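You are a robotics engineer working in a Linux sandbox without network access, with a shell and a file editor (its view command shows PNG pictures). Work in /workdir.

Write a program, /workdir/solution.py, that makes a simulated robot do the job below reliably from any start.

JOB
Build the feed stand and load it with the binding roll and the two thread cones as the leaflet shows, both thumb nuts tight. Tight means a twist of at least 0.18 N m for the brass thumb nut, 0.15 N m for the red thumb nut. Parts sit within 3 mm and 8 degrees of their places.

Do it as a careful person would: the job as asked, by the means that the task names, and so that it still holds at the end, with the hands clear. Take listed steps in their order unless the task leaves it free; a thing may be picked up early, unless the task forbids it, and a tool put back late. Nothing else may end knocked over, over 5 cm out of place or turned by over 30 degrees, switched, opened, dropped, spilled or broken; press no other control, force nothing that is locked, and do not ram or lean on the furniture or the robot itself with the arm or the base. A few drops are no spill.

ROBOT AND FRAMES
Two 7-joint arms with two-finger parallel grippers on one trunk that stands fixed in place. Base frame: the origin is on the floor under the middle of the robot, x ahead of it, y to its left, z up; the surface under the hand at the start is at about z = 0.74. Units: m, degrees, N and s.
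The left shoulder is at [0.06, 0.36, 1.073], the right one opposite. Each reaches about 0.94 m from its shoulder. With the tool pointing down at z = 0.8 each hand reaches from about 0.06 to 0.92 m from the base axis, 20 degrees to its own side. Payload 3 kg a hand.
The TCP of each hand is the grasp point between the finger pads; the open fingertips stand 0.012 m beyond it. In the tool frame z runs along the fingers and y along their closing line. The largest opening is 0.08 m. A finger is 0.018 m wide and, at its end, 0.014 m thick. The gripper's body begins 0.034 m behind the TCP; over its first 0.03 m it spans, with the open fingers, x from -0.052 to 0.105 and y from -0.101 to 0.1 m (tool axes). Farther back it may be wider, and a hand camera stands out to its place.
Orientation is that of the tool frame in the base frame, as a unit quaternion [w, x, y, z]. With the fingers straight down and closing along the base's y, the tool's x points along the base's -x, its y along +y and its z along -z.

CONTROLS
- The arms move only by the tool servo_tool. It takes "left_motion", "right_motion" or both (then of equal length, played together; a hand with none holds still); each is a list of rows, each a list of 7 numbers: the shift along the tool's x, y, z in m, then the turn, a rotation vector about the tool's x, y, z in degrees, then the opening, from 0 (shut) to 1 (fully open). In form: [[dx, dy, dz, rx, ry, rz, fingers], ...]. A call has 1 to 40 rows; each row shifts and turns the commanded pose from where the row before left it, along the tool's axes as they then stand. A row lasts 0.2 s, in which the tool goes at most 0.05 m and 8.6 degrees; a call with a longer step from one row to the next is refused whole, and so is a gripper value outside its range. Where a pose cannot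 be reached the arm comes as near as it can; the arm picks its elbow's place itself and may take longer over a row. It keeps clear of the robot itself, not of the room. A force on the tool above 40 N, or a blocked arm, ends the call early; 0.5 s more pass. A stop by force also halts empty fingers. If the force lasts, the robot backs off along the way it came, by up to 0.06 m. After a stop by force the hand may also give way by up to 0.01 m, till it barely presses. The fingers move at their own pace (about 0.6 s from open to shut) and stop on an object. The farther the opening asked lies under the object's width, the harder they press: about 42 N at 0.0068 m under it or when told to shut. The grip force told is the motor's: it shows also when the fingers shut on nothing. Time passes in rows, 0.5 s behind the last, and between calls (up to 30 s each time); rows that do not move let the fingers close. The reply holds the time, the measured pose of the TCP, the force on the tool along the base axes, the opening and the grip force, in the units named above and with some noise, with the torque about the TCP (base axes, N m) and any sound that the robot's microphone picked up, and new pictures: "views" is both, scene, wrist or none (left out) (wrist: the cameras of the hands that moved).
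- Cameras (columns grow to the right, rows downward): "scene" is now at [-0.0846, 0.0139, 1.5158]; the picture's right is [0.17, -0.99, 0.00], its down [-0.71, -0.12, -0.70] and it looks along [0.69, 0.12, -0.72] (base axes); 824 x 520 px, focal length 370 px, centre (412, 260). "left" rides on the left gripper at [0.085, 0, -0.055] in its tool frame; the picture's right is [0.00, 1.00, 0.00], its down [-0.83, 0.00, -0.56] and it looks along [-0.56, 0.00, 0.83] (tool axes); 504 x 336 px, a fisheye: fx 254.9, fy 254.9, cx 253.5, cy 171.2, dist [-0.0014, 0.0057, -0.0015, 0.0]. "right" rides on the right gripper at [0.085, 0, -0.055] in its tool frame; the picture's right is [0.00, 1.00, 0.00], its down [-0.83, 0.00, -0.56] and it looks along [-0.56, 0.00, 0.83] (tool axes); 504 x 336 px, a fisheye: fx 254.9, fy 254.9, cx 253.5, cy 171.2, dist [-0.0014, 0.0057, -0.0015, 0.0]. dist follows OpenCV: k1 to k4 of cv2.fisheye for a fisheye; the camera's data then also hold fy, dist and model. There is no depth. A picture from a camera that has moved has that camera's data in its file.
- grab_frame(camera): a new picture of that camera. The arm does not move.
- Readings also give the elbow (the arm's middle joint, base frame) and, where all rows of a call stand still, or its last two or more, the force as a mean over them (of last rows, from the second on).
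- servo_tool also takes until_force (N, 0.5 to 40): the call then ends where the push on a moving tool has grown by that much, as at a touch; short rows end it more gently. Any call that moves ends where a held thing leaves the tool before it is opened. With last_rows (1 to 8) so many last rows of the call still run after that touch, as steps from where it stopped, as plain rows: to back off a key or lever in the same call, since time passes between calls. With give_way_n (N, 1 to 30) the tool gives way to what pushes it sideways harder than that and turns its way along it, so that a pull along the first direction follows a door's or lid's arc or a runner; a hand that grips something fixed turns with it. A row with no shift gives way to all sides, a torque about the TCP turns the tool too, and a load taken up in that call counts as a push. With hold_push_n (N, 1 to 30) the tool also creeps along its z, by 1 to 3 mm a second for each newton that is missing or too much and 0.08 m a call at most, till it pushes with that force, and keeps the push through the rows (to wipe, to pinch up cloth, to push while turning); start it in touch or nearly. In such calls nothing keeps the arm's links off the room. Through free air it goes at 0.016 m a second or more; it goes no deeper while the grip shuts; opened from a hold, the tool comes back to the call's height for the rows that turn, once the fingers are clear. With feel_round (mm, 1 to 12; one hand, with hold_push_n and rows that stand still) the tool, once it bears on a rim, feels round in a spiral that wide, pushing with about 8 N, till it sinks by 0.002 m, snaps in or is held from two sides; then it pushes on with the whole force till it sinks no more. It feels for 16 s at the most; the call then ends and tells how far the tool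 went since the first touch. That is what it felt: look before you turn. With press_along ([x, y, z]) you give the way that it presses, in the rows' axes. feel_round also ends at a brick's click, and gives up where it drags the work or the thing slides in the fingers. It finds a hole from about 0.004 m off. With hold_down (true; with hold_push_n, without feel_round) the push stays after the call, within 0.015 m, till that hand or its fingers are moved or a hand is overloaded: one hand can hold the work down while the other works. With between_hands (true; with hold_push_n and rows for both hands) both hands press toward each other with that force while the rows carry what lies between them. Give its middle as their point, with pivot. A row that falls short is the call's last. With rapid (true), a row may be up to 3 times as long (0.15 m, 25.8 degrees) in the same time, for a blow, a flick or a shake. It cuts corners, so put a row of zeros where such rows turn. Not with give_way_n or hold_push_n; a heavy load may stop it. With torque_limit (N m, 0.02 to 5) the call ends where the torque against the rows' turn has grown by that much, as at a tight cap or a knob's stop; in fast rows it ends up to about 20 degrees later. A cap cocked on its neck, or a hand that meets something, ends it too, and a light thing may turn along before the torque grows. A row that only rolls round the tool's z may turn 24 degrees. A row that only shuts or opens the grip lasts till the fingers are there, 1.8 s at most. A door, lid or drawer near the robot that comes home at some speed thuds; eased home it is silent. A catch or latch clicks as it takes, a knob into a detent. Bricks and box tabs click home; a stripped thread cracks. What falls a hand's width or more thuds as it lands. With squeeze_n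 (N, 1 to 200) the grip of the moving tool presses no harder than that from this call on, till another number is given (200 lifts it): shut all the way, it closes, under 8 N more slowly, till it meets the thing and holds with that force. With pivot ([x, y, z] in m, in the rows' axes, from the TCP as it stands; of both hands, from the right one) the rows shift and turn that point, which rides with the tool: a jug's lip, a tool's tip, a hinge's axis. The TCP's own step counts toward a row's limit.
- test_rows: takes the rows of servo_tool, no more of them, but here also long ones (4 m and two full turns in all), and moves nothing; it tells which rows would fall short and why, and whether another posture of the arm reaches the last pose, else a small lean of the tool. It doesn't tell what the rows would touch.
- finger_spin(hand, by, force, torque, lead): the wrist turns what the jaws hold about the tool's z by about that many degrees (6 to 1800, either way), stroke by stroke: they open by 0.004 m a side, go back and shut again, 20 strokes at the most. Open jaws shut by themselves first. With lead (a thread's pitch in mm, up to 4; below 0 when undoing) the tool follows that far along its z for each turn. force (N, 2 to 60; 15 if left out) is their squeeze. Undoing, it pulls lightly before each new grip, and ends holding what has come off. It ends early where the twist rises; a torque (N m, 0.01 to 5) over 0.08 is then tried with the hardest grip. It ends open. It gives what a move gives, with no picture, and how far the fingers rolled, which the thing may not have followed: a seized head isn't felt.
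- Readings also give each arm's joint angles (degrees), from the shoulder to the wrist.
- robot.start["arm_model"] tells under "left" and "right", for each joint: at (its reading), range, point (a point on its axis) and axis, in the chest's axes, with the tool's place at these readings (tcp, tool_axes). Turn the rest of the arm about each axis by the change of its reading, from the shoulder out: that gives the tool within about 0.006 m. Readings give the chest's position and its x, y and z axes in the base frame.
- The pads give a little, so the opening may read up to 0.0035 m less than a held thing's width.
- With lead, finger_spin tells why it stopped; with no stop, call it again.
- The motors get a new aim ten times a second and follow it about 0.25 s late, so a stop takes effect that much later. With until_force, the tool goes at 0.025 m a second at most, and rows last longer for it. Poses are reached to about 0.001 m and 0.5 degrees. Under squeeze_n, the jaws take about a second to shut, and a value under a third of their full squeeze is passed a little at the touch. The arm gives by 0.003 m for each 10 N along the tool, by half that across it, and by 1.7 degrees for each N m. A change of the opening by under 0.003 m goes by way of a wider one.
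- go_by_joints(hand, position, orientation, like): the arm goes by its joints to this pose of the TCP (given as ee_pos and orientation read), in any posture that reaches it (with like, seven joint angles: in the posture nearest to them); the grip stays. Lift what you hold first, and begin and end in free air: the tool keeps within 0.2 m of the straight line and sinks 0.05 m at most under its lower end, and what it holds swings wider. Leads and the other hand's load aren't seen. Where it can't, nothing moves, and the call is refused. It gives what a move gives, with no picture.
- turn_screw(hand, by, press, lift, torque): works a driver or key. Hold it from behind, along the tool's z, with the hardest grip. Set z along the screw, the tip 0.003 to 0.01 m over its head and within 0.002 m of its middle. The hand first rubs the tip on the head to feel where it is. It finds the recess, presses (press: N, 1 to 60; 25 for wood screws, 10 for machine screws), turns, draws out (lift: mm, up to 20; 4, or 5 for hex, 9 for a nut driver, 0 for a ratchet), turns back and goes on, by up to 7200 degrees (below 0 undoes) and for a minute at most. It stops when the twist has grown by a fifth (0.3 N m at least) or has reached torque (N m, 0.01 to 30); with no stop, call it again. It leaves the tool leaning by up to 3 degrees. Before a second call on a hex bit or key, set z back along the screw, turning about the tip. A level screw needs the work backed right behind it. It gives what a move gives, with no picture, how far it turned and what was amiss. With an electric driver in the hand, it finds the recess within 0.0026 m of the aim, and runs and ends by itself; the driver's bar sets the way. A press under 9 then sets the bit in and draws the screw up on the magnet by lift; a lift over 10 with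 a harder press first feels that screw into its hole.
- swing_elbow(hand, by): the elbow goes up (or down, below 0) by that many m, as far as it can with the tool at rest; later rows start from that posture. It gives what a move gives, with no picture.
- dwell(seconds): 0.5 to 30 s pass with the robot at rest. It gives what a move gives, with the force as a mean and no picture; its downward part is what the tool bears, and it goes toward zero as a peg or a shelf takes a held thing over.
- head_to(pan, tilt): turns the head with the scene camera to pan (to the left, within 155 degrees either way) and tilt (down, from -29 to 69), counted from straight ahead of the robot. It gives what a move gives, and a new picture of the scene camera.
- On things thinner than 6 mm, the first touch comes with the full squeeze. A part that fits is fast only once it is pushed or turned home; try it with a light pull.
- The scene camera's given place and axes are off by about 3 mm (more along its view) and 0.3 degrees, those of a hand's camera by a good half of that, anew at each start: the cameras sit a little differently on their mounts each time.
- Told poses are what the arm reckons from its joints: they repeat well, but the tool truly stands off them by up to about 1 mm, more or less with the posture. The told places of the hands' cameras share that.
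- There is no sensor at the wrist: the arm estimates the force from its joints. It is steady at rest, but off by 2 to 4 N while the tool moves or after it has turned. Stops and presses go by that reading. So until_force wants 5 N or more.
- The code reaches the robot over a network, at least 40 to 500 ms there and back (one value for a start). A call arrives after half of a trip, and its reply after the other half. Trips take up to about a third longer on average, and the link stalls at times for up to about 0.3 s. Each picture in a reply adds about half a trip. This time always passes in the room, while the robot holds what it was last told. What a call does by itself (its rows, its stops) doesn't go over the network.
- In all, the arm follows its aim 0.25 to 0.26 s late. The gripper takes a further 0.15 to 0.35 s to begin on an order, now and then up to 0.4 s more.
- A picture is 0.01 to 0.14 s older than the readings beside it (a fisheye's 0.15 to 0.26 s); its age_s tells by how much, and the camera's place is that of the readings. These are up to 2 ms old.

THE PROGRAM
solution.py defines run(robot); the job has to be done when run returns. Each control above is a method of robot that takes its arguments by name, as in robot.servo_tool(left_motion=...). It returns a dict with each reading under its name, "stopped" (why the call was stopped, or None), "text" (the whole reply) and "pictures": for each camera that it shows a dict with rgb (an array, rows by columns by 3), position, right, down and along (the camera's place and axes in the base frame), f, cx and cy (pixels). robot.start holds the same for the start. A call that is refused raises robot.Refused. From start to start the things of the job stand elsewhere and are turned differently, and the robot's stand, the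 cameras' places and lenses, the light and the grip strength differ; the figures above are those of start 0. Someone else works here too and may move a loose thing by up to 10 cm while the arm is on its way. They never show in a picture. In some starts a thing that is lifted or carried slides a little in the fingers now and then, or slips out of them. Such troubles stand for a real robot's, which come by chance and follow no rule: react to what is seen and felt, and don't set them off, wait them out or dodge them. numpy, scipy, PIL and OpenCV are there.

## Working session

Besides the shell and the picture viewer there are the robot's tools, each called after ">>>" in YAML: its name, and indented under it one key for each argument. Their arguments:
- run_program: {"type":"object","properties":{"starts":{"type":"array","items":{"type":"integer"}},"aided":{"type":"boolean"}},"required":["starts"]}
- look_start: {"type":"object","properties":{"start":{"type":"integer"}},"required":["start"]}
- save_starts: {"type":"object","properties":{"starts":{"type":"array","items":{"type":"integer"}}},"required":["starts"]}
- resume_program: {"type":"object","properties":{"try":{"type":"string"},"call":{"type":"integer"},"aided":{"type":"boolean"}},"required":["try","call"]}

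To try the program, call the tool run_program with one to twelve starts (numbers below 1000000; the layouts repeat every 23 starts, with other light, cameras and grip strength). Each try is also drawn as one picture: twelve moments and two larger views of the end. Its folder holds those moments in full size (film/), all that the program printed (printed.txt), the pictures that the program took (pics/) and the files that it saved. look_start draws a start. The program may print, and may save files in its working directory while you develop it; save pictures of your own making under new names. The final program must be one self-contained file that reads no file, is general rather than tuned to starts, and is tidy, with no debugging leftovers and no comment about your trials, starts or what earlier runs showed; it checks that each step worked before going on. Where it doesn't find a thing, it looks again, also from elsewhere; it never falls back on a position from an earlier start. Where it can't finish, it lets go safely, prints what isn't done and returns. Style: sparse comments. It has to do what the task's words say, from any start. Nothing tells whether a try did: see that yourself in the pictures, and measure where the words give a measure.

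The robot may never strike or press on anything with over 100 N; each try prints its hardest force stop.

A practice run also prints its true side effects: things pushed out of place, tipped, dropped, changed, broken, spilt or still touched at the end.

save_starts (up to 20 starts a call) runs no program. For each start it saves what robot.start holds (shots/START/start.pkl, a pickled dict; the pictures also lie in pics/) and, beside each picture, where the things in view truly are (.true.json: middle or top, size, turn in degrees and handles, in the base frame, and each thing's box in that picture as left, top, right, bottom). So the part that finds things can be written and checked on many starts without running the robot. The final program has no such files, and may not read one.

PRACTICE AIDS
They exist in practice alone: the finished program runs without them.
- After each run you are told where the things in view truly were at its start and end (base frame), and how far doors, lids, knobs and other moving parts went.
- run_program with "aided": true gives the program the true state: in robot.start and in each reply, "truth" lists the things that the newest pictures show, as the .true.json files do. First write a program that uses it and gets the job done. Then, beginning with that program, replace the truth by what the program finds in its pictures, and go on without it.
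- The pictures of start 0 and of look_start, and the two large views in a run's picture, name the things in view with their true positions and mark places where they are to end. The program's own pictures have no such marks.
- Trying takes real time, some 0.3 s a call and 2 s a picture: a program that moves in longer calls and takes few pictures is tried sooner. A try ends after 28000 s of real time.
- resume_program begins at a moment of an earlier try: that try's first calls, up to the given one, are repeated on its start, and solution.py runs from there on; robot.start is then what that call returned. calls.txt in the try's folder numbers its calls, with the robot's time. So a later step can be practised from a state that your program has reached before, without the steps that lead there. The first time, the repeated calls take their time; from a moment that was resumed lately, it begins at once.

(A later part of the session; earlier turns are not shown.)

View /workdir/pics/a.png

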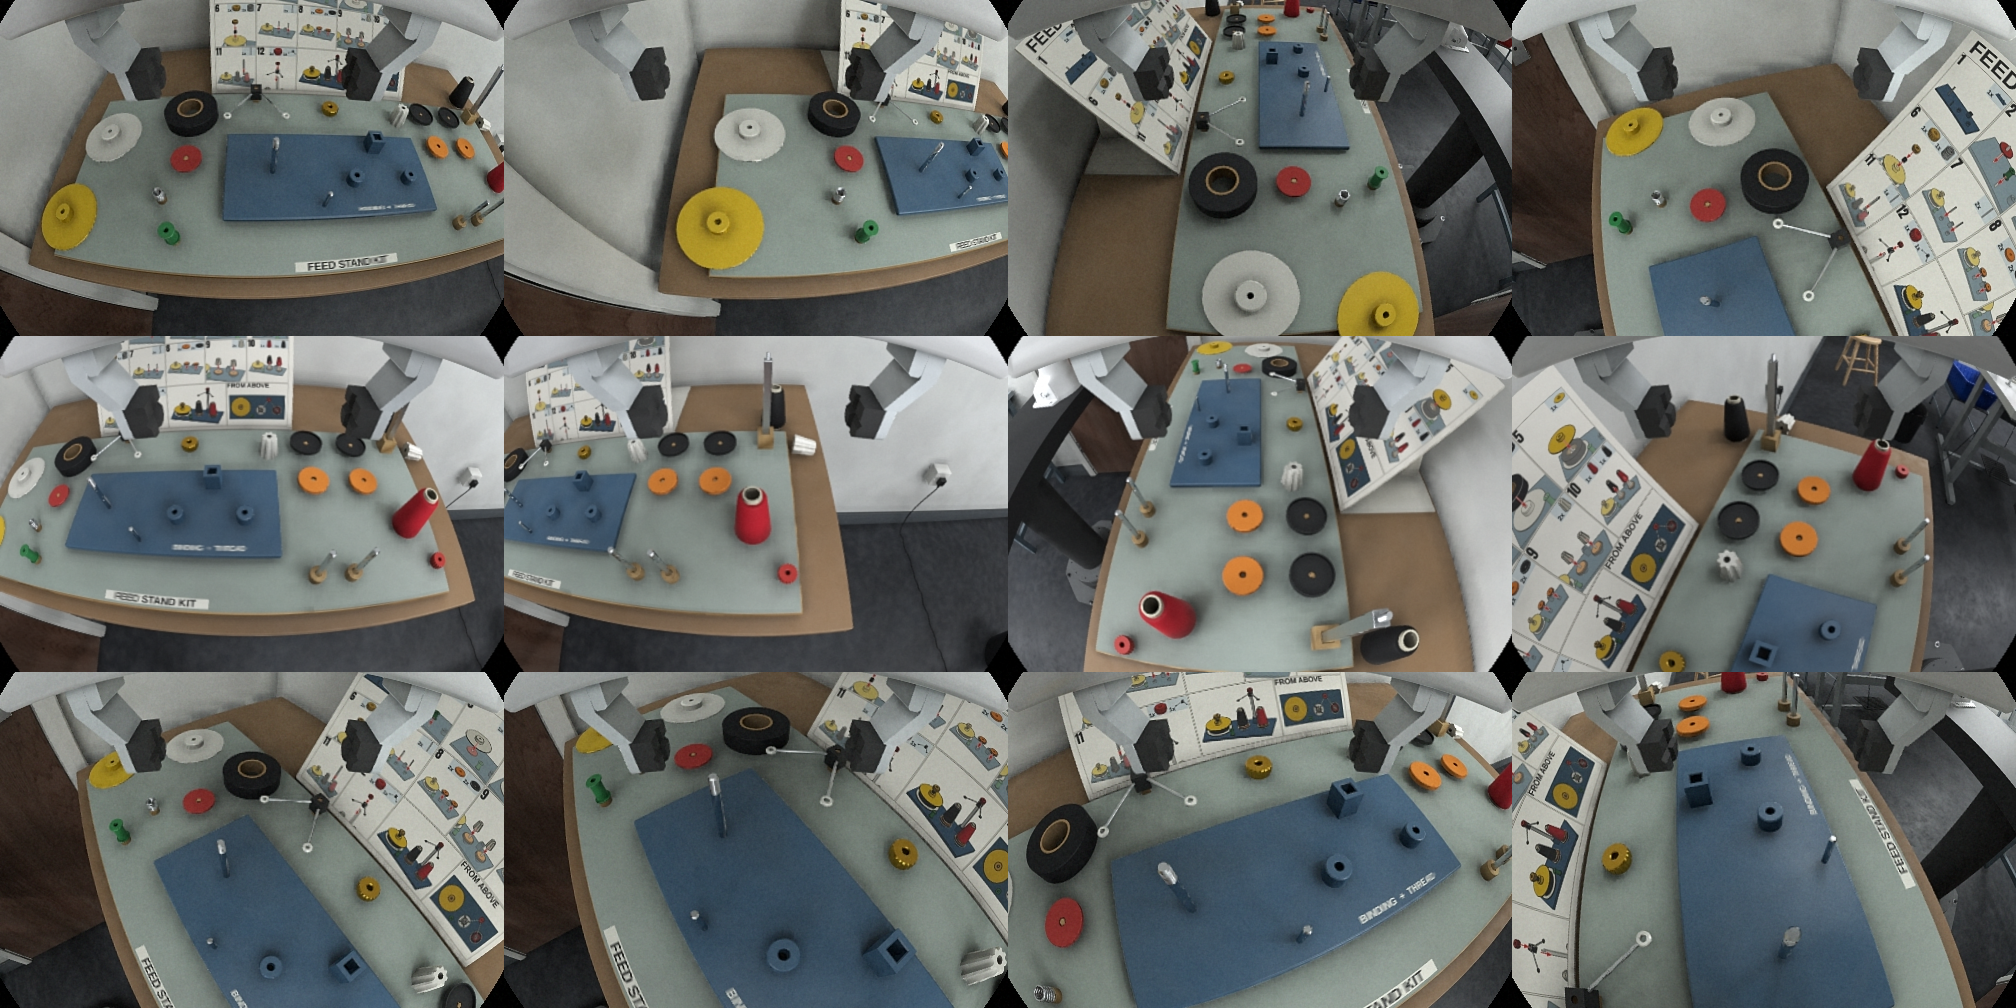

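>>> run_program:
  starts: [24,25,26,27,28,29,30,31,32,33,34]
  aided: true

```text
start 24: the program ran to its end; ended at 72 s after 51 calls; force stops 0; side effects: none; picture: runs/017_start24/film.png
truly, at the start (base frame, m): red felt washer middle [0.72, 0.292, 0.763], turned -90.0 degrees; white reel flange middle [0.79, 0.485, 0.759], turned 2.0 degrees; small binding roll middle [0.82, 0.298, 0.764], turned -90.0 degrees; yellow reel flange middle [0.638, 0.502, 0.76], turned -101.0 degrees; brake spring middle [0.653, 0.322, 0.769], turned -90.0 degrees; green guide roller middle [0.593, 0.295, 0.776], turned -90.0 degrees; spool pin middle [0.593, -0.155, 0.794], turned -90.0 degrees; spool plate middle [0.835, -0.168, 0.765], turned -90.0 degrees; orange foam pad middle [0.747, -0.168, 0.765], turned -90.0 degrees; cone holder middle [0.555, 0.027, 0.772], turned 144.0 degrees; small black thread cone middle [0.777, -0.366, 0.797], turned 75.0 degrees; spool pin middle [0.593, -0.207, 0.794], turned -90.0 degrees; spool plate middle [0.835, -0.256, 0.765], turned -90.0 degrees; orange foam pad middle [0.747, -0.256, 0.765], turned -90.0 degrees; cone holder middle [0.648, -0.335, 0.772], turned 135.0 degrees; small red thread cone middle [0.655, -0.42, 0.785], turned 126.0 degrees
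truly, at the end (base frame, m): red felt washer middle [0.72, 0.292, 0.763], turned -90.0 degrees; white reel flange middle [0.79, 0.485, 0.759], turned 2.0 degrees; small binding roll middle [0.82, 0.298, 0.764], turned -90.0 degrees; yellow reel flange middle [0.638, 0.502, 0.76], turned -101.0 degrees; brake spring middle [0.653, 0.322, 0.769], turned -90.0 degrees; green guide roller middle [0.593, 0.295, 0.776], turned -90.0 degrees; spool pin middle [0.593, -0.155, 0.794], turned -90.0 degrees; spool plate middle [0.835, -0.168, 0.765], turned -90.0 degrees; orange foam pad middle [0.747, -0.168, 0.765], turned -90.0 degrees; cone holder middle [0.555, 0.027, 0.772], turned 144.0 degrees; small black thread cone middle [0.777, -0.366, 0.797], turned 75.0 degrees; spool pin middle [0.593, -0.207, 0.794], turned -90.0 degrees; spool plate middle [0.835, -0.256, 0.765], turned -90.0 degrees; orange foam pad middle [0.747, -0.256, 0.765], turned -90.0 degrees; cone holder middle [0.648, -0.335, 0.772], turned 135.0 degrees; small red thread cone middle [0.655, -0.42, 0.785], turned 126.0 degrees

start 25: the program ran to its end; ended at 73 s after 51 calls; force stops 0; side effects: none; picture: runs/017_start25/film.png
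truly, at the start (base frame, m): red felt washer middle [0.72, 0.242, 0.763], turned -90.0 degrees; white reel flange middle [0.841, 0.456, 0.758], turned 81.0 degrees; small binding roll middle [0.82, 0.248, 0.764], turned -90.0 degrees; yellow reel flange middle [0.65, 0.388, 0.76], turned 5.0 degrees; brake spring middle [0.653, 0.272, 0.769], turned -90.0 degrees; green guide roller middle [0.593, 0.245, 0.776], turned -90.0 degrees; spool pin middle [0.593, -0.205, 0.794], turned -90.0 degrees; spool plate middle [0.835, -0.218, 0.765], turned -90.0 degrees; orange foam pad middle [0.747, -0.218, 0.765], turned -90.0 degrees; cone holder middle [0.597, -0.384, 0.772], turned 160.0 degrees; small black thread cone middle [0.563, -0.15, 0.797], turned 33.0 degrees; spool pin middle [0.593, -0.257, 0.794], turned -90.0 degrees; spool plate middle [0.835, -0.306, 0.765], turned -90.0 degrees; orange foam pad middle [0.747, -0.306, 0.765], turned -90.0 degrees; cone holder middle [0.597, -0.455, 0.76], turned -24.0 degrees; small red thread cone middle [0.697, -0.471, 0.785], turned -172.0 degrees
truly, at the end (base frame, m): red felt washer middle [0.72, 0.242, 0.763], turned -90.0 degrees; white reel flange middle [0.841, 0.456, 0.758], turned 81.0 degrees; small binding roll middle [0.82, 0.248, 0.764], turned -90.0 degrees; yellow reel flange middle [0.65, 0.388, 0.76], turned 5.0 degrees; brake spring middle [0.653, 0.272, 0.769], turned -90.0 degrees; green guide roller middle [0.593, 0.245, 0.776], turned -90.0 degrees; spool pin middle [0.593, -0.205, 0.794], turned -90.0 degrees; spool plate middle [0.835, -0.218, 0.765], turned -90.0 degrees; orange foam pad middle [0.747, -0.218, 0.765], turned -90.0 degrees; cone holder middle [0.597, -0.384, 0.772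], turned 160.0 degrees; small black thread cone middle [0.563, -0.15, 0.797], turned 33.0 degrees; spool pin middle [0.593, -0.257, 0.794], turned -90.0 degrees; spool plate middle [0.835, -0.306, 0.765], turned -90.0 degrees; orange foam pad middle [0.747, -0.306, 0.765], turned -90.0 degrees; cone holder middle [0.597, -0.455, 0.76], turned -24.0 degrees; small red thread cone middle [0.697, -0.471, 0.785], turned -172.0 degrees

start 26: the program ran to its end; ended at 75 s after 51 calls; force stops 0; side effects: none; picture: runs/017_start26/film.png
truly, at the start (base frame, m): red felt washer middle [0.72, 0.342, 0.763], turned -90.0 degrees; white reel flange middle [0.837, 0.508, 0.759], turned 53.0 degrees; small binding roll middle [0.82, 0.348, 0.764], turned -90.0 degrees; yellow reel flange middle [0.657, 0.512, 0.76], turned 2.0 degrees; brake spring middle [0.653, 0.372, 0.769], turned -90.0 degrees; green guide roller middle [0.593, 0.345, 0.776], turned -90.0 degrees; spool pin middle [0.593, -0.105, 0.794], turned -90.0 degrees; spool plate middle [0.835, -0.118, 0.765], turned -90.0 degrees; orange foam pad middle [0.747, -0.118, 0.765], turned -90.0 degrees; cone holder middle [0.908, -0.141, 0.76], turned 142.0 degrees; small black thread cone middle [0.837, -0.357, 0.785], turned -101.0 degrees; spool pin middle [0.593, -0.157, 0.794], turned -90.0 degrees; spool plate middle [0.835, -0.206, 0.765], turned -90.0 degrees; orange foam pad middle [0.747, -0.206, 0.765], turned -90.0 degrees; cone holder middle [0.688, -0.311, 0.772], turned 178.0 degrees; small red thread cone middle [0.76, -0.288, 0.797], turned -90.0 degrees
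truly, at the end (base frame, m): red felt washer middle [0.72, 0.342, 0.763], turned -90.0 degrees; white reel flange middle [0.837, 0.508, 0.759], turned 53.0 degrees; small binding roll middle [0.82, 0.348, 0.764], turned -90.0 degrees; yellow reel flange middle [0.657, 0.512, 0.76], turned 2.0 degrees; brake spring middle [0.653, 0.372, 0.769], turned -90.0 degrees; green guide roller middle [0.593, 0.345, 0.776], turned -90.0 degrees; spool pin middle [0.593, -0.105, 0.794], turned -90.0 degrees; spool plate middle [0.835, -0.118, 0.765], turned -90.0 degrees; orange foam pad middle [0.747, -0.118, 0.765], turned -90.0 degrees; cone holder middle [0.908, -0.141, 0.76], turned 142.0 degrees; small black thread cone middle [0.837, -0.357, 0.785], turned -101.0 degrees; spool pin middle [0.593, -0.157, 0.794], turned -90.0 degrees; spool plate middle [0.835, -0.206, 0.765], turned -90.0 degrees; orange foam pad middle [0.747, -0.206, 0.765], turned -90.0 degrees; cone holder middle [0.688, -0.311, 0.772], turned 178.0 degrees; small red thread cone middle [0.76, -0.288, 0.797], turned -90.0 degrees

start 27: the program ran to its end; ended at 89 s after 51 calls; force stops 0; side effects: none; picture: runs/017_start27/film.png
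truly, at the start (base frame, m): red felt washer middle [0.72, 0.342, 0.763], turned -90.0 degrees; white reel flange middle [0.8, 0.472, 0.759], turned -90.0 degrees; small binding roll middle [0.82, 0.348, 0.764], turned -90.0 degrees; yellow reel flange middle [0.63, 0.522, 0.76], turned 142.0 degrees; brake spring middle [0.653, 0.372, 0.769], turned -90.0 degrees; green guide roller middle [0.593, 0.345, 0.776], turned -90.0 degrees; spool pin middle [0.593, -0.105, 0.794], turned -90.0 degrees; spool plate middle [0.835, -0.118, 0.765], turned -90.0 degrees; orange foam pad middle [0.747, -0.118, 0.765], turned -90.0 degrees; cone holder middle [0.928, -0.145, 0.76], turned 105.0 degrees; small black thread cone middle [0.661, -0.359, 0.785], turned 105.0 degrees; spool pin middle [0.593, -0.157, 0.794], turned -90.0 degrees; spool plate middle [0.835, -0.206, 0.765], turned -90.0 degrees; orange foam pad middle [0.747, -0.206, 0.765], turned -90.0 degrees; cone holder middle [0.563, -0.209, 0.772], turned 61.0 degrees; small red thread cone middle [0.761, -0.359, 0.785], turned 80.0 degrees
truly, at the end (base frame, m): red felt washer middle [0.72, 0.342, 0.763], turned -90.0 degrees; white reel flange middle [0.8, 0.472, 0.759], turned -90.0 degrees; small binding roll middle [0.82, 0.348, 0.764], turned -90.0 degrees; yellow reel flange middle [0.63, 0.522, 0.76], turned 142.0 degrees; brake spring middle [0.653, 0.372, 0.769], turned -90.0 degrees; green guide roller middle [0.593, 0.345, 0.776], turned -90.0 degrees; spool pin middle [0.593, -0.105, 0.794], turned -90.0 degrees; spool plate middle [0.835, -0.118, 0.765], turned -90.0 degrees; orange foam pad middle [0.747, -0.118, 0.765], turned -90.0 degrees; cone holder middle [0.928, -0.145, 0.76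], turned 105.0 degrees; small black thread cone middle [0.661, -0.359, 0.785], turned 105.0 degrees; spool pin middle [0.593, -0.157, 0.794], turned -90.0 degrees; spool plate middle [0.835, -0.206, 0.765], turned -90.0 degrees; orange foam pad middle [0.747, -0.206, 0.765], turned -90.0 degrees; cone holder middle [0.563, -0.209, 0.772], turned 61.0 degrees; small red thread cone middle [0.761, -0.359, 0.785], turned 80.0 degrees

start 28: the program ran to its end; ended at 79 s after 51 calls; force stops 0; side effects: none; picture: runs/017_start28/film.png
truly, at the start (base frame, m): red felt washer middle [0.72, 0.292, 0.763], turned -90.0 degrees; white reel flange middle [0.804, 0.483, 0.759], turned 92.0 degrees; small binding roll middle [0.875, 0.341, 0.764], turned 8.0 degrees; yellow reel flange middle [0.601, 0.445, 0.76], turned -132.0 degrees; brake spring middle [0.653, 0.322, 0.769], turned -90.0 degrees; green guide roller middle [0.593, 0.295, 0.776], turned -90.0 degrees; spool pin middle [0.593, -0.155, 0.794], turned -90.0 degrees; spool plate middle [0.835, -0.168, 0.765], turned -90.0 degrees; orange foam pad middle [0.747, -0.168, 0.765], turned -90.0 degrees; cone holder middle [0.567, -0.264, 0.772], turned -157.0 degrees; small black thread cone middle [0.698, -0.357, 0.797], turned -143.0 degrees; spool pin middle [0.593, -0.207, 0.794], turned -90.0 degrees; spool plate middle [0.835, -0.256, 0.765], turned -90.0 degrees; orange foam pad middle [0.747, -0.256, 0.765], turned -90.0 degrees; cone holder middle [0.644, -0.158, 0.772], turned 37.0 degrees; small red thread cone middle [0.79, -0.368, 0.797], turned -110.0 degrees
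truly, at the end (base frame, m): red felt washer middle [0.72, 0.292, 0.763], turned -90.0 degrees; white reel flange middle [0.804, 0.483, 0.759], turned 92.0 degrees; small binding roll middle [0.875, 0.341, 0.764], turned 8.0 degrees; yellow reel flange middle [0.601, 0.445, 0.76], turned -132.0 degrees; brake spring middle [0.653, 0.322, 0.769], turned -90.0 degrees; green guide roller middle [0.593, 0.295, 0.776], turned -90.0 degrees; spool pin middle [0.593, -0.155, 0.794], turned -90.0 degrees; spool plate middle [0.835, -0.168, 0.765], turned -90.0 degrees; orange foam pad middle [0.747, -0.168, 0.765], turned -90.0 degrees; cone holder middle [0.567, -0.264, 0.772], turned -157.0 degrees; small black thread cone middle [0.698, -0.357, 0.797], turned -143.0 degrees; spool pin middle [0.593, -0.207, 0.794], turned -90.0 degrees; spool plate middle [0.835, -0.256, 0.765], turned -90.0 degrees; orange foam pad middle [0.747, -0.256, 0.765], turned -90.0 degrees; cone holder middle [0.644, -0.158, 0.772], turned 37.0 degrees; small red thread cone middle [0.79, -0.368, 0.797], turned -110.0 degrees

start 29: the program ran to its end; ended at 72 s after 51 calls; force stops 0; side effects: none; picture: runs/017_start29/film.png
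truly, at the start (base frame, m): red felt washer middle [0.72, 0.242, 0.763], turned -90.0 degrees; white reel flange middle [0.753, 0.429, 0.759], turned 36.0 degrees; small binding roll middle [0.82, 0.248, 0.764], turned -90.0 degrees; yellow reel flange middle [0.59, 0.363, 0.76], turned 87.0 degrees; brake spring middle [0.653, 0.272, 0.769], turned -90.0 degrees; green guide roller middle [0.593, 0.245, 0.776], turned -90.0 degrees; spool pin middle [0.593, -0.205, 0.794], turned -90.0 degrees; spool plate middle [0.835, -0.218, 0.765], turned -90.0 degrees; orange foam pad middle [0.747, -0.218, 0.765], turned -90.0 degrees; cone holder middle [0.829, -0.005, 0.772], turned 48.0 degrees; small black thread cone middle [0.63, -0.427, 0.797], turned -50.0 degrees; spool pin middle [0.593, -0.257, 0.794], turned -90.0 degrees; spool plate middle [0.835, -0.306, 0.765], turned -90.0 degrees; orange foam pad middle [0.747, -0.306, 0.765], turned -90.0 degrees; cone holder middle [0.861, -0.466, 0.76], turned -137.0 degrees; small red thread cone middle [0.675, -0.239, 0.797], turned -82.0 degrees
truly, at the end (base frame, m): red felt washer middle [0.72, 0.242, 0.763], turned -90.0 degrees; white reel flange middle [0.753, 0.429, 0.759], turned 36.0 degrees; small binding roll middle [0.82, 0.248, 0.764], turned -90.0 degrees; yellow reel flange middle [0.59, 0.363, 0.76], turned 87.0 degrees; brake spring middle [0.653, 0.272, 0.769], turned -90.0 degrees; green guide roller middle [0.593, 0.245, 0.776], turned -90.0 degrees; spool pin middle [0.593, -0.205, 0.794], turned -90.0 degrees; spool plate middle [0.835, -0.218, 0.765], turned -90.0 degrees; orange foam pad middle [0.747, -0.218, 0.765], turned -90.0 degrees; cone holder middle [0.829, -0.005, 0.772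], turned 48.0 degrees; small black thread cone middle [0.63, -0.427, 0.797], turned -50.0 degrees; spool pin middle [0.593, -0.257, 0.794], turned -90.0 degrees; spool plate middle [0.835, -0.306, 0.765], turned -90.0 degrees; orange foam pad middle [0.747, -0.306, 0.765], turned -90.0 degrees; cone holder middle [0.861, -0.466, 0.76], turned -137.0 degrees; small red thread cone middle [0.675, -0.239, 0.797], turned -82.0 degrees

start 30: the program ran to its end; ended at 91 s after 51 calls; force stops 0; side effects: none; picture: runs/017_start30/film.png
truly, at the start (base frame, m): red felt washer middle [0.72, 0.292, 0.763], turned -90.0 degrees; white reel flange middle [0.805, 0.449, 0.759], turned 67.0 degrees; small binding roll middle [0.82, 0.298, 0.764], turned -90.0 degrees; yellow reel flange middle [0.593, 0.453, 0.76], turned 45.0 degrees; brake spring middle [0.653, 0.322, 0.769], turned -90.0 degrees; green guide roller middle [0.593, 0.295, 0.776], turned -90.0 degrees; spool pin middle [0.593, -0.155, 0.794], turned -90.0 degrees; spool plate middle [0.835, -0.168, 0.765], turned -90.0 degrees; orange foam pad middle [0.747, -0.168, 0.765], turned -90.0 degrees; cone holder middle [0.933, -0.265, 0.76], turned -166.0 degrees; small black thread cone middle [0.912, -0.2, 0.785], turned 96.0 degrees; spool pin middle [0.593, -0.207, 0.794], turned -90.0 degrees; spool plate middle [0.835, -0.256, 0.765], turned -90.0 degrees; orange foam pad middle [0.747, -0.256, 0.765], turned -90.0 degrees; cone holder middle [0.776, -0.334, 0.772], turned -138.0 degrees; small red thread cone middle [0.697, -0.421, 0.785], turned -52.0 degrees
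truly, at the end (base frame, m): red felt washer middle [0.72, 0.292, 0.763], turned -90.0 degrees; white reel flange middle [0.805, 0.449, 0.759], turned 67.0 degrees; small binding roll middle [0.82, 0.298, 0.764], turned -90.0 degrees; yellow reel flange middle [0.593, 0.453, 0.76], turned 45.0 degrees; brake spring middle [0.653, 0.322, 0.769], turned -90.0 degrees; green guide roller middle [0.593, 0.295, 0.776], turned -90.0 degrees; spool pin middle [0.593, -0.155, 0.794], turned -90.0 degrees; spool plate middle [0.835, -0.168, 0.765], turned -90.0 degrees; orange foam pad middle [0.747, -0.168, 0.765], turned -90.0 degrees; cone holder middle [0.933, -0.265, 0.76], turned -166.0 degrees; small black thread cone middle [0.912, -0.2, 0.785], turned 96.0 degrees; spool pin middle [0.593, -0.207, 0.794], turned -90.0 degrees; spool plate middle [0.835, -0.256, 0.765], turned -90.0 degrees; orange foam pad middle [0.747, -0.256, 0.765], turned -90.0 degrees; cone holder middle [0.776, -0.334, 0.772], turned -138.0 degrees; small red thread cone middle [0.697, -0.421, 0.785], turned -52.0 degrees

start 31: the program ran to its end; ended at 76 s after 51 calls; force stops 0; side effects: none; picture: runs/017_start31/film.png
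truly, at the start (base frame, m): red felt washer middle [0.72, 0.292, 0.763], turned -90.0 degrees; white reel flange middle [0.887, 0.474, 0.759], turned 36.0 degrees; small binding roll middle [0.82, 0.298, 0.764], turned -90.0 degrees; yellow reel flange middle [0.726, 0.473, 0.76], turned -88.0 degrees; brake spring middle [0.653, 0.322, 0.769], turned -90.0 degrees; green guide roller middle [0.593, 0.295, 0.776], turned -90.0 degrees; spool pin middle [0.593, -0.155, 0.794], turned -90.0 degrees; spool plate middle [0.835, -0.168, 0.765], turned -90.0 degrees; orange foam pad middle [0.747, -0.168, 0.765], turned -90.0 degrees; cone holder middle [0.839, -0.029, 0.772], turned 113.0 degrees; small black thread cone middle [0.594, -0.262, 0.797], turned -53.0 degrees; spool pin middle [0.593, -0.207, 0.794], turned -90.0 degrees; spool plate middle [0.835, -0.256, 0.765], turned -90.0 degrees; orange foam pad middle [0.747, -0.256, 0.765], turned -90.0 degrees; cone holder middle [0.802, -0.338, 0.772], turned -43.0 degrees; small red thread cone middle [0.75, -0.416, 0.785], turned -2.0 degrees
truly, at the end (base frame, m): red felt washer middle [0.72, 0.292, 0.763], turned -90.0 degrees; white reel flange middle [0.887, 0.474, 0.759], turned 36.0 degrees; small binding roll middle [0.82, 0.298, 0.764], turned -90.0 degrees; yellow reel flange middle [0.726, 0.473, 0.76], turned -88.0 degrees; brake spring middle [0.653, 0.322, 0.769], turned -90.0 degrees; green guide roller middle [0.593, 0.295, 0.776], turned -90.0 degrees; spool pin middle [0.593, -0.155, 0.794], turned -90.0 degrees; spool plate middle [0.835, -0.168, 0.765], turned -90.0 degrees; orange foam pad middle [0.747, -0.168, 0.765], turned -90.0 degrees; cone holder middle [0.839, -0.029,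 0.772], turned 113.0 degrees; small black thread cone middle [0.594, -0.262, 0.797], turned -53.0 degrees; spool pin middle [0.593, -0.207, 0.794], turned -90.0 degrees; spool plate middle [0.835, -0.256, 0.765], turned -90.0 degrees; orange foam pad middle [0.747, -0.256, 0.765], turned -90.0 degrees; cone holder middle [0.802, -0.338, 0.772], turned -43.0 degrees; small red thread cone middle [0.75, -0.416, 0.785], turned -2.0 degrees

start 32: the program ran to its end; ended at 73 s after 51 calls; force stops 0; side effects: none; picture: runs/017_start32/film.png
truly, at the start (base frame, m): red felt washer middle [0.72, 0.292, 0.763], turned -90.0 degrees; white reel flange middle [0.812, 0.51, 0.758], turned -100.0 degrees; small binding roll middle [0.82, 0.298, 0.764], turned -90.0 degrees; yellow reel flange middle [0.583, 0.487, 0.76], turned 105.0 degrees; brake spring middle [0.653, 0.322, 0.769], turned -90.0 degrees; green guide roller middle [0.593, 0.295, 0.776], turned -90.0 degrees; spool pin middle [0.593, -0.155, 0.794], turned -90.0 degrees; spool plate middle [0.835, -0.168, 0.765], turned -90.0 degrees; orange foam pad middle [0.747, -0.168, 0.765], turned -90.0 degrees; cone holder middle [0.548, -0.013, 0.772], turned 40.0 degrees; small black thread cone middle [0.648, -0.379, 0.797], turned -89.0 degrees; spool pin middle [0.593, -0.207, 0.794], turned -90.0 degrees; spool plate middle [0.835, -0.256, 0.765], turned -90.0 degrees; orange foam pad middle [0.747, -0.256, 0.765], turned -90.0 degrees; cone holder middle [0.822, -0.096, 0.772], turned -47.0 degrees; small red thread cone middle [0.77, -0.368, 0.797], turned -117.0 degrees
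truly, at the end (base frame, m): red felt washer middle [0.72, 0.292, 0.763], turned -90.0 degrees; white reel flange middle [0.812, 0.51, 0.758], turned -100.0 degrees; small binding roll middle [0.82, 0.298, 0.764], turned -90.0 degrees; yellow reel flange middle [0.583, 0.487, 0.76], turned 105.0 degrees; brake spring middle [0.653, 0.322, 0.769], turned -90.0 degrees; green guide roller middle [0.593, 0.295, 0.776], turned -90.0 degrees; spool pin middle [0.593, -0.155, 0.794], turned -90.0 degrees; spool plate middle [0.835, -0.168, 0.765], turned -90.0 degrees; orange foam pad middle [0.747, -0.168, 0.765], turned -90.0 degrees; cone holder middle [0.548, -0.013, 0.772], turned 40.0 degrees; small black thread cone middle [0.648, -0.379, 0.797], turned -89.0 degrees; spool pin middle [0.593, -0.207, 0.794], turned -90.0 degrees; spool plate middle [0.835, -0.256, 0.765], turned -90.0 degrees; orange foam pad middle [0.747, -0.256, 0.765], turned -90.0 degrees; cone holder middle [0.822, -0.096, 0.772], turned -47.0 degrees; small red thread cone middle [0.77, -0.368, 0.797], turned -117.0 degrees

start 33: the program ran to its end; ended at 75 s after 51 calls; force stops 0; side effects: none; picture: runs/017_start33/film.png
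truly, at the start (base frame, m): red felt washer middle [0.72, 0.242, 0.763], turned -90.0 degrees; white reel flange middle [0.832, 0.461, 0.758], turned -153.0 degrees; small binding roll middle [0.82, 0.248, 0.764], turned -90.0 degrees; yellow reel flange middle [0.609, 0.391, 0.76], turned 144.0 degrees; brake spring middle [0.653, 0.272, 0.769], turned -90.0 degrees; green guide roller middle [0.593, 0.245, 0.776], turned -90.0 degrees; spool pin middle [0.593, -0.205, 0.794], turned -90.0 degrees; spool plate middle [0.835, -0.218, 0.765], turned -90.0 degrees; orange foam pad middle [0.747, -0.218, 0.765], turned -90.0 degrees; cone holder middle [0.755, -0.451, 0.76], turned -60.0 degrees; small black thread cone middle [0.674, -0.425, 0.797], turned -39.0 degrees; spool pin middle [0.593, -0.257, 0.794], turned -90.0 degrees; spool plate middle [0.835, -0.306, 0.765], turned -90.0 degrees; orange foam pad middle [0.747, -0.306, 0.765], turned -90.0 degrees; cone holder middle [0.583, -0.426, 0.772], turned -140.0 degrees; small red thread cone middle [0.942, -0.354, 0.785], turned -13.0 degrees
truly, at the end (base frame, m): red felt washer middle [0.72, 0.242, 0.763], turned -90.0 degrees; white reel flange middle [0.832, 0.461, 0.758], turned -153.0 degrees; small binding roll middle [0.82, 0.248, 0.764], turned -90.0 degrees; yellow reel flange middle [0.609, 0.391, 0.76], turned 144.0 degrees; brake spring middle [0.653, 0.272, 0.769], turned -90.0 degrees; green guide roller middle [0.593, 0.245, 0.776], turned -90.0 degrees; spool pin middle [0.593, -0.205, 0.794], turned -90.0 degrees; spool plate middle [0.835, -0.218, 0.765], turned -90.0 degrees; orange foam pad middle [0.747, -0.218, 0.765], turned -90.0 degrees; cone holder middle [0.755, -0.451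, 0.76], turned -60.0 degrees; small black thread cone middle [0.674, -0.425, 0.797], turned -39.0 degrees; spool pin middle [0.593, -0.257, 0.794], turned -90.0 degrees; spool plate middle [0.835, -0.306, 0.765], turned -90.0 degrees; orange foam pad middle [0.747, -0.306, 0.765], turned -90.0 degrees; cone holder middle [0.583, -0.426, 0.772], turned -140.0 degrees; small red thread cone middle [0.942, -0.354, 0.785], turned -13.0 degrees

start 34: the program ran to its end; ended at 78 s after 51 calls; force stops 0; side effects: none; picture: runs/017_start34/film.png
truly, at the start (base frame, m): red felt washer middle [0.72, 0.292, 0.763], turned -90.0 degrees; white reel flange middle [0.842, 0.453, 0.759], turned 26.0 degrees; small binding roll middle [0.82, 0.298, 0.764], turned -90.0 degrees; yellow reel flange middle [0.65, 0.486, 0.76], turned -87.0 degrees; brake spring middle [0.653, 0.322, 0.769], turned -90.0 degrees; green guide roller middle [0.593, 0.295, 0.776], turned -90.0 degrees; spool pin middle [0.593, -0.155, 0.794], turned -90.0 degrees; spool plate middle [0.835, -0.168, 0.765], turned -90.0 degrees; orange foam pad middle [0.747, -0.168, 0.765], turned -90.0 degrees; cone holder middle [0.574, 0.022, 0.772], turned -96.0 degrees; small black thread cone middle [0.681, -0.406, 0.785], turned -98.0 degrees; spool pin middle [0.593, -0.207, 0.794], turned -90.0 degrees; spool plate middle [0.835, -0.256, 0.765], turned -90.0 degrees; orange foam pad middle [0.747, -0.256, 0.765], turned -90.0 degrees; cone holder middle [0.869, -0.426, 0.76], turned -89.0 degrees; small red thread cone middle [0.654, -0.315, 0.797], turned -43.0 degrees
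truly, at the end (base frame, m): red felt washer middle [0.72, 0.292, 0.763], turned -90.0 degrees; white reel flange middle [0.842, 0.453, 0.759], turned 26.0 degrees; small binding roll middle [0.82, 0.298, 0.764], turned -90.0 degrees; yellow reel flange middle [0.65, 0.486, 0.76], turned -87.0 degrees; brake spring middle [0.653, 0.322, 0.769], turned -90.0 degrees; green guide roller middle [0.593, 0.295, 0.776], turned -90.0 degrees; spool pin middle [0.593, -0.155, 0.794], turned -90.0 degrees; spool plate middle [0.835, -0.168, 0.765], turned -90.0 degrees; orange foam pad middle [0.747, -0.168, 0.765], turned -90.0 degrees; cone holder middle [0.574, 0.022, 0.772], turned -96.0 degrees; small black thread cone middle [0.681, -0.406, 0.785], turned -98.0 degrees; spool pin middle [0.593, -0.207, 0.794], turned -90.0 degrees; spool plate middle [0.835, -0.256, 0.765], turned -90.0 degrees; orange foam pad middle [0.747, -0.256, 0.765], turned -90.0 degrees; cone holder middle [0.869, -0.426, 0.76], turned -89.0 degrees; small red thread cone middle [0.654, -0.315, 0.797], turned -43.0 degrees
```

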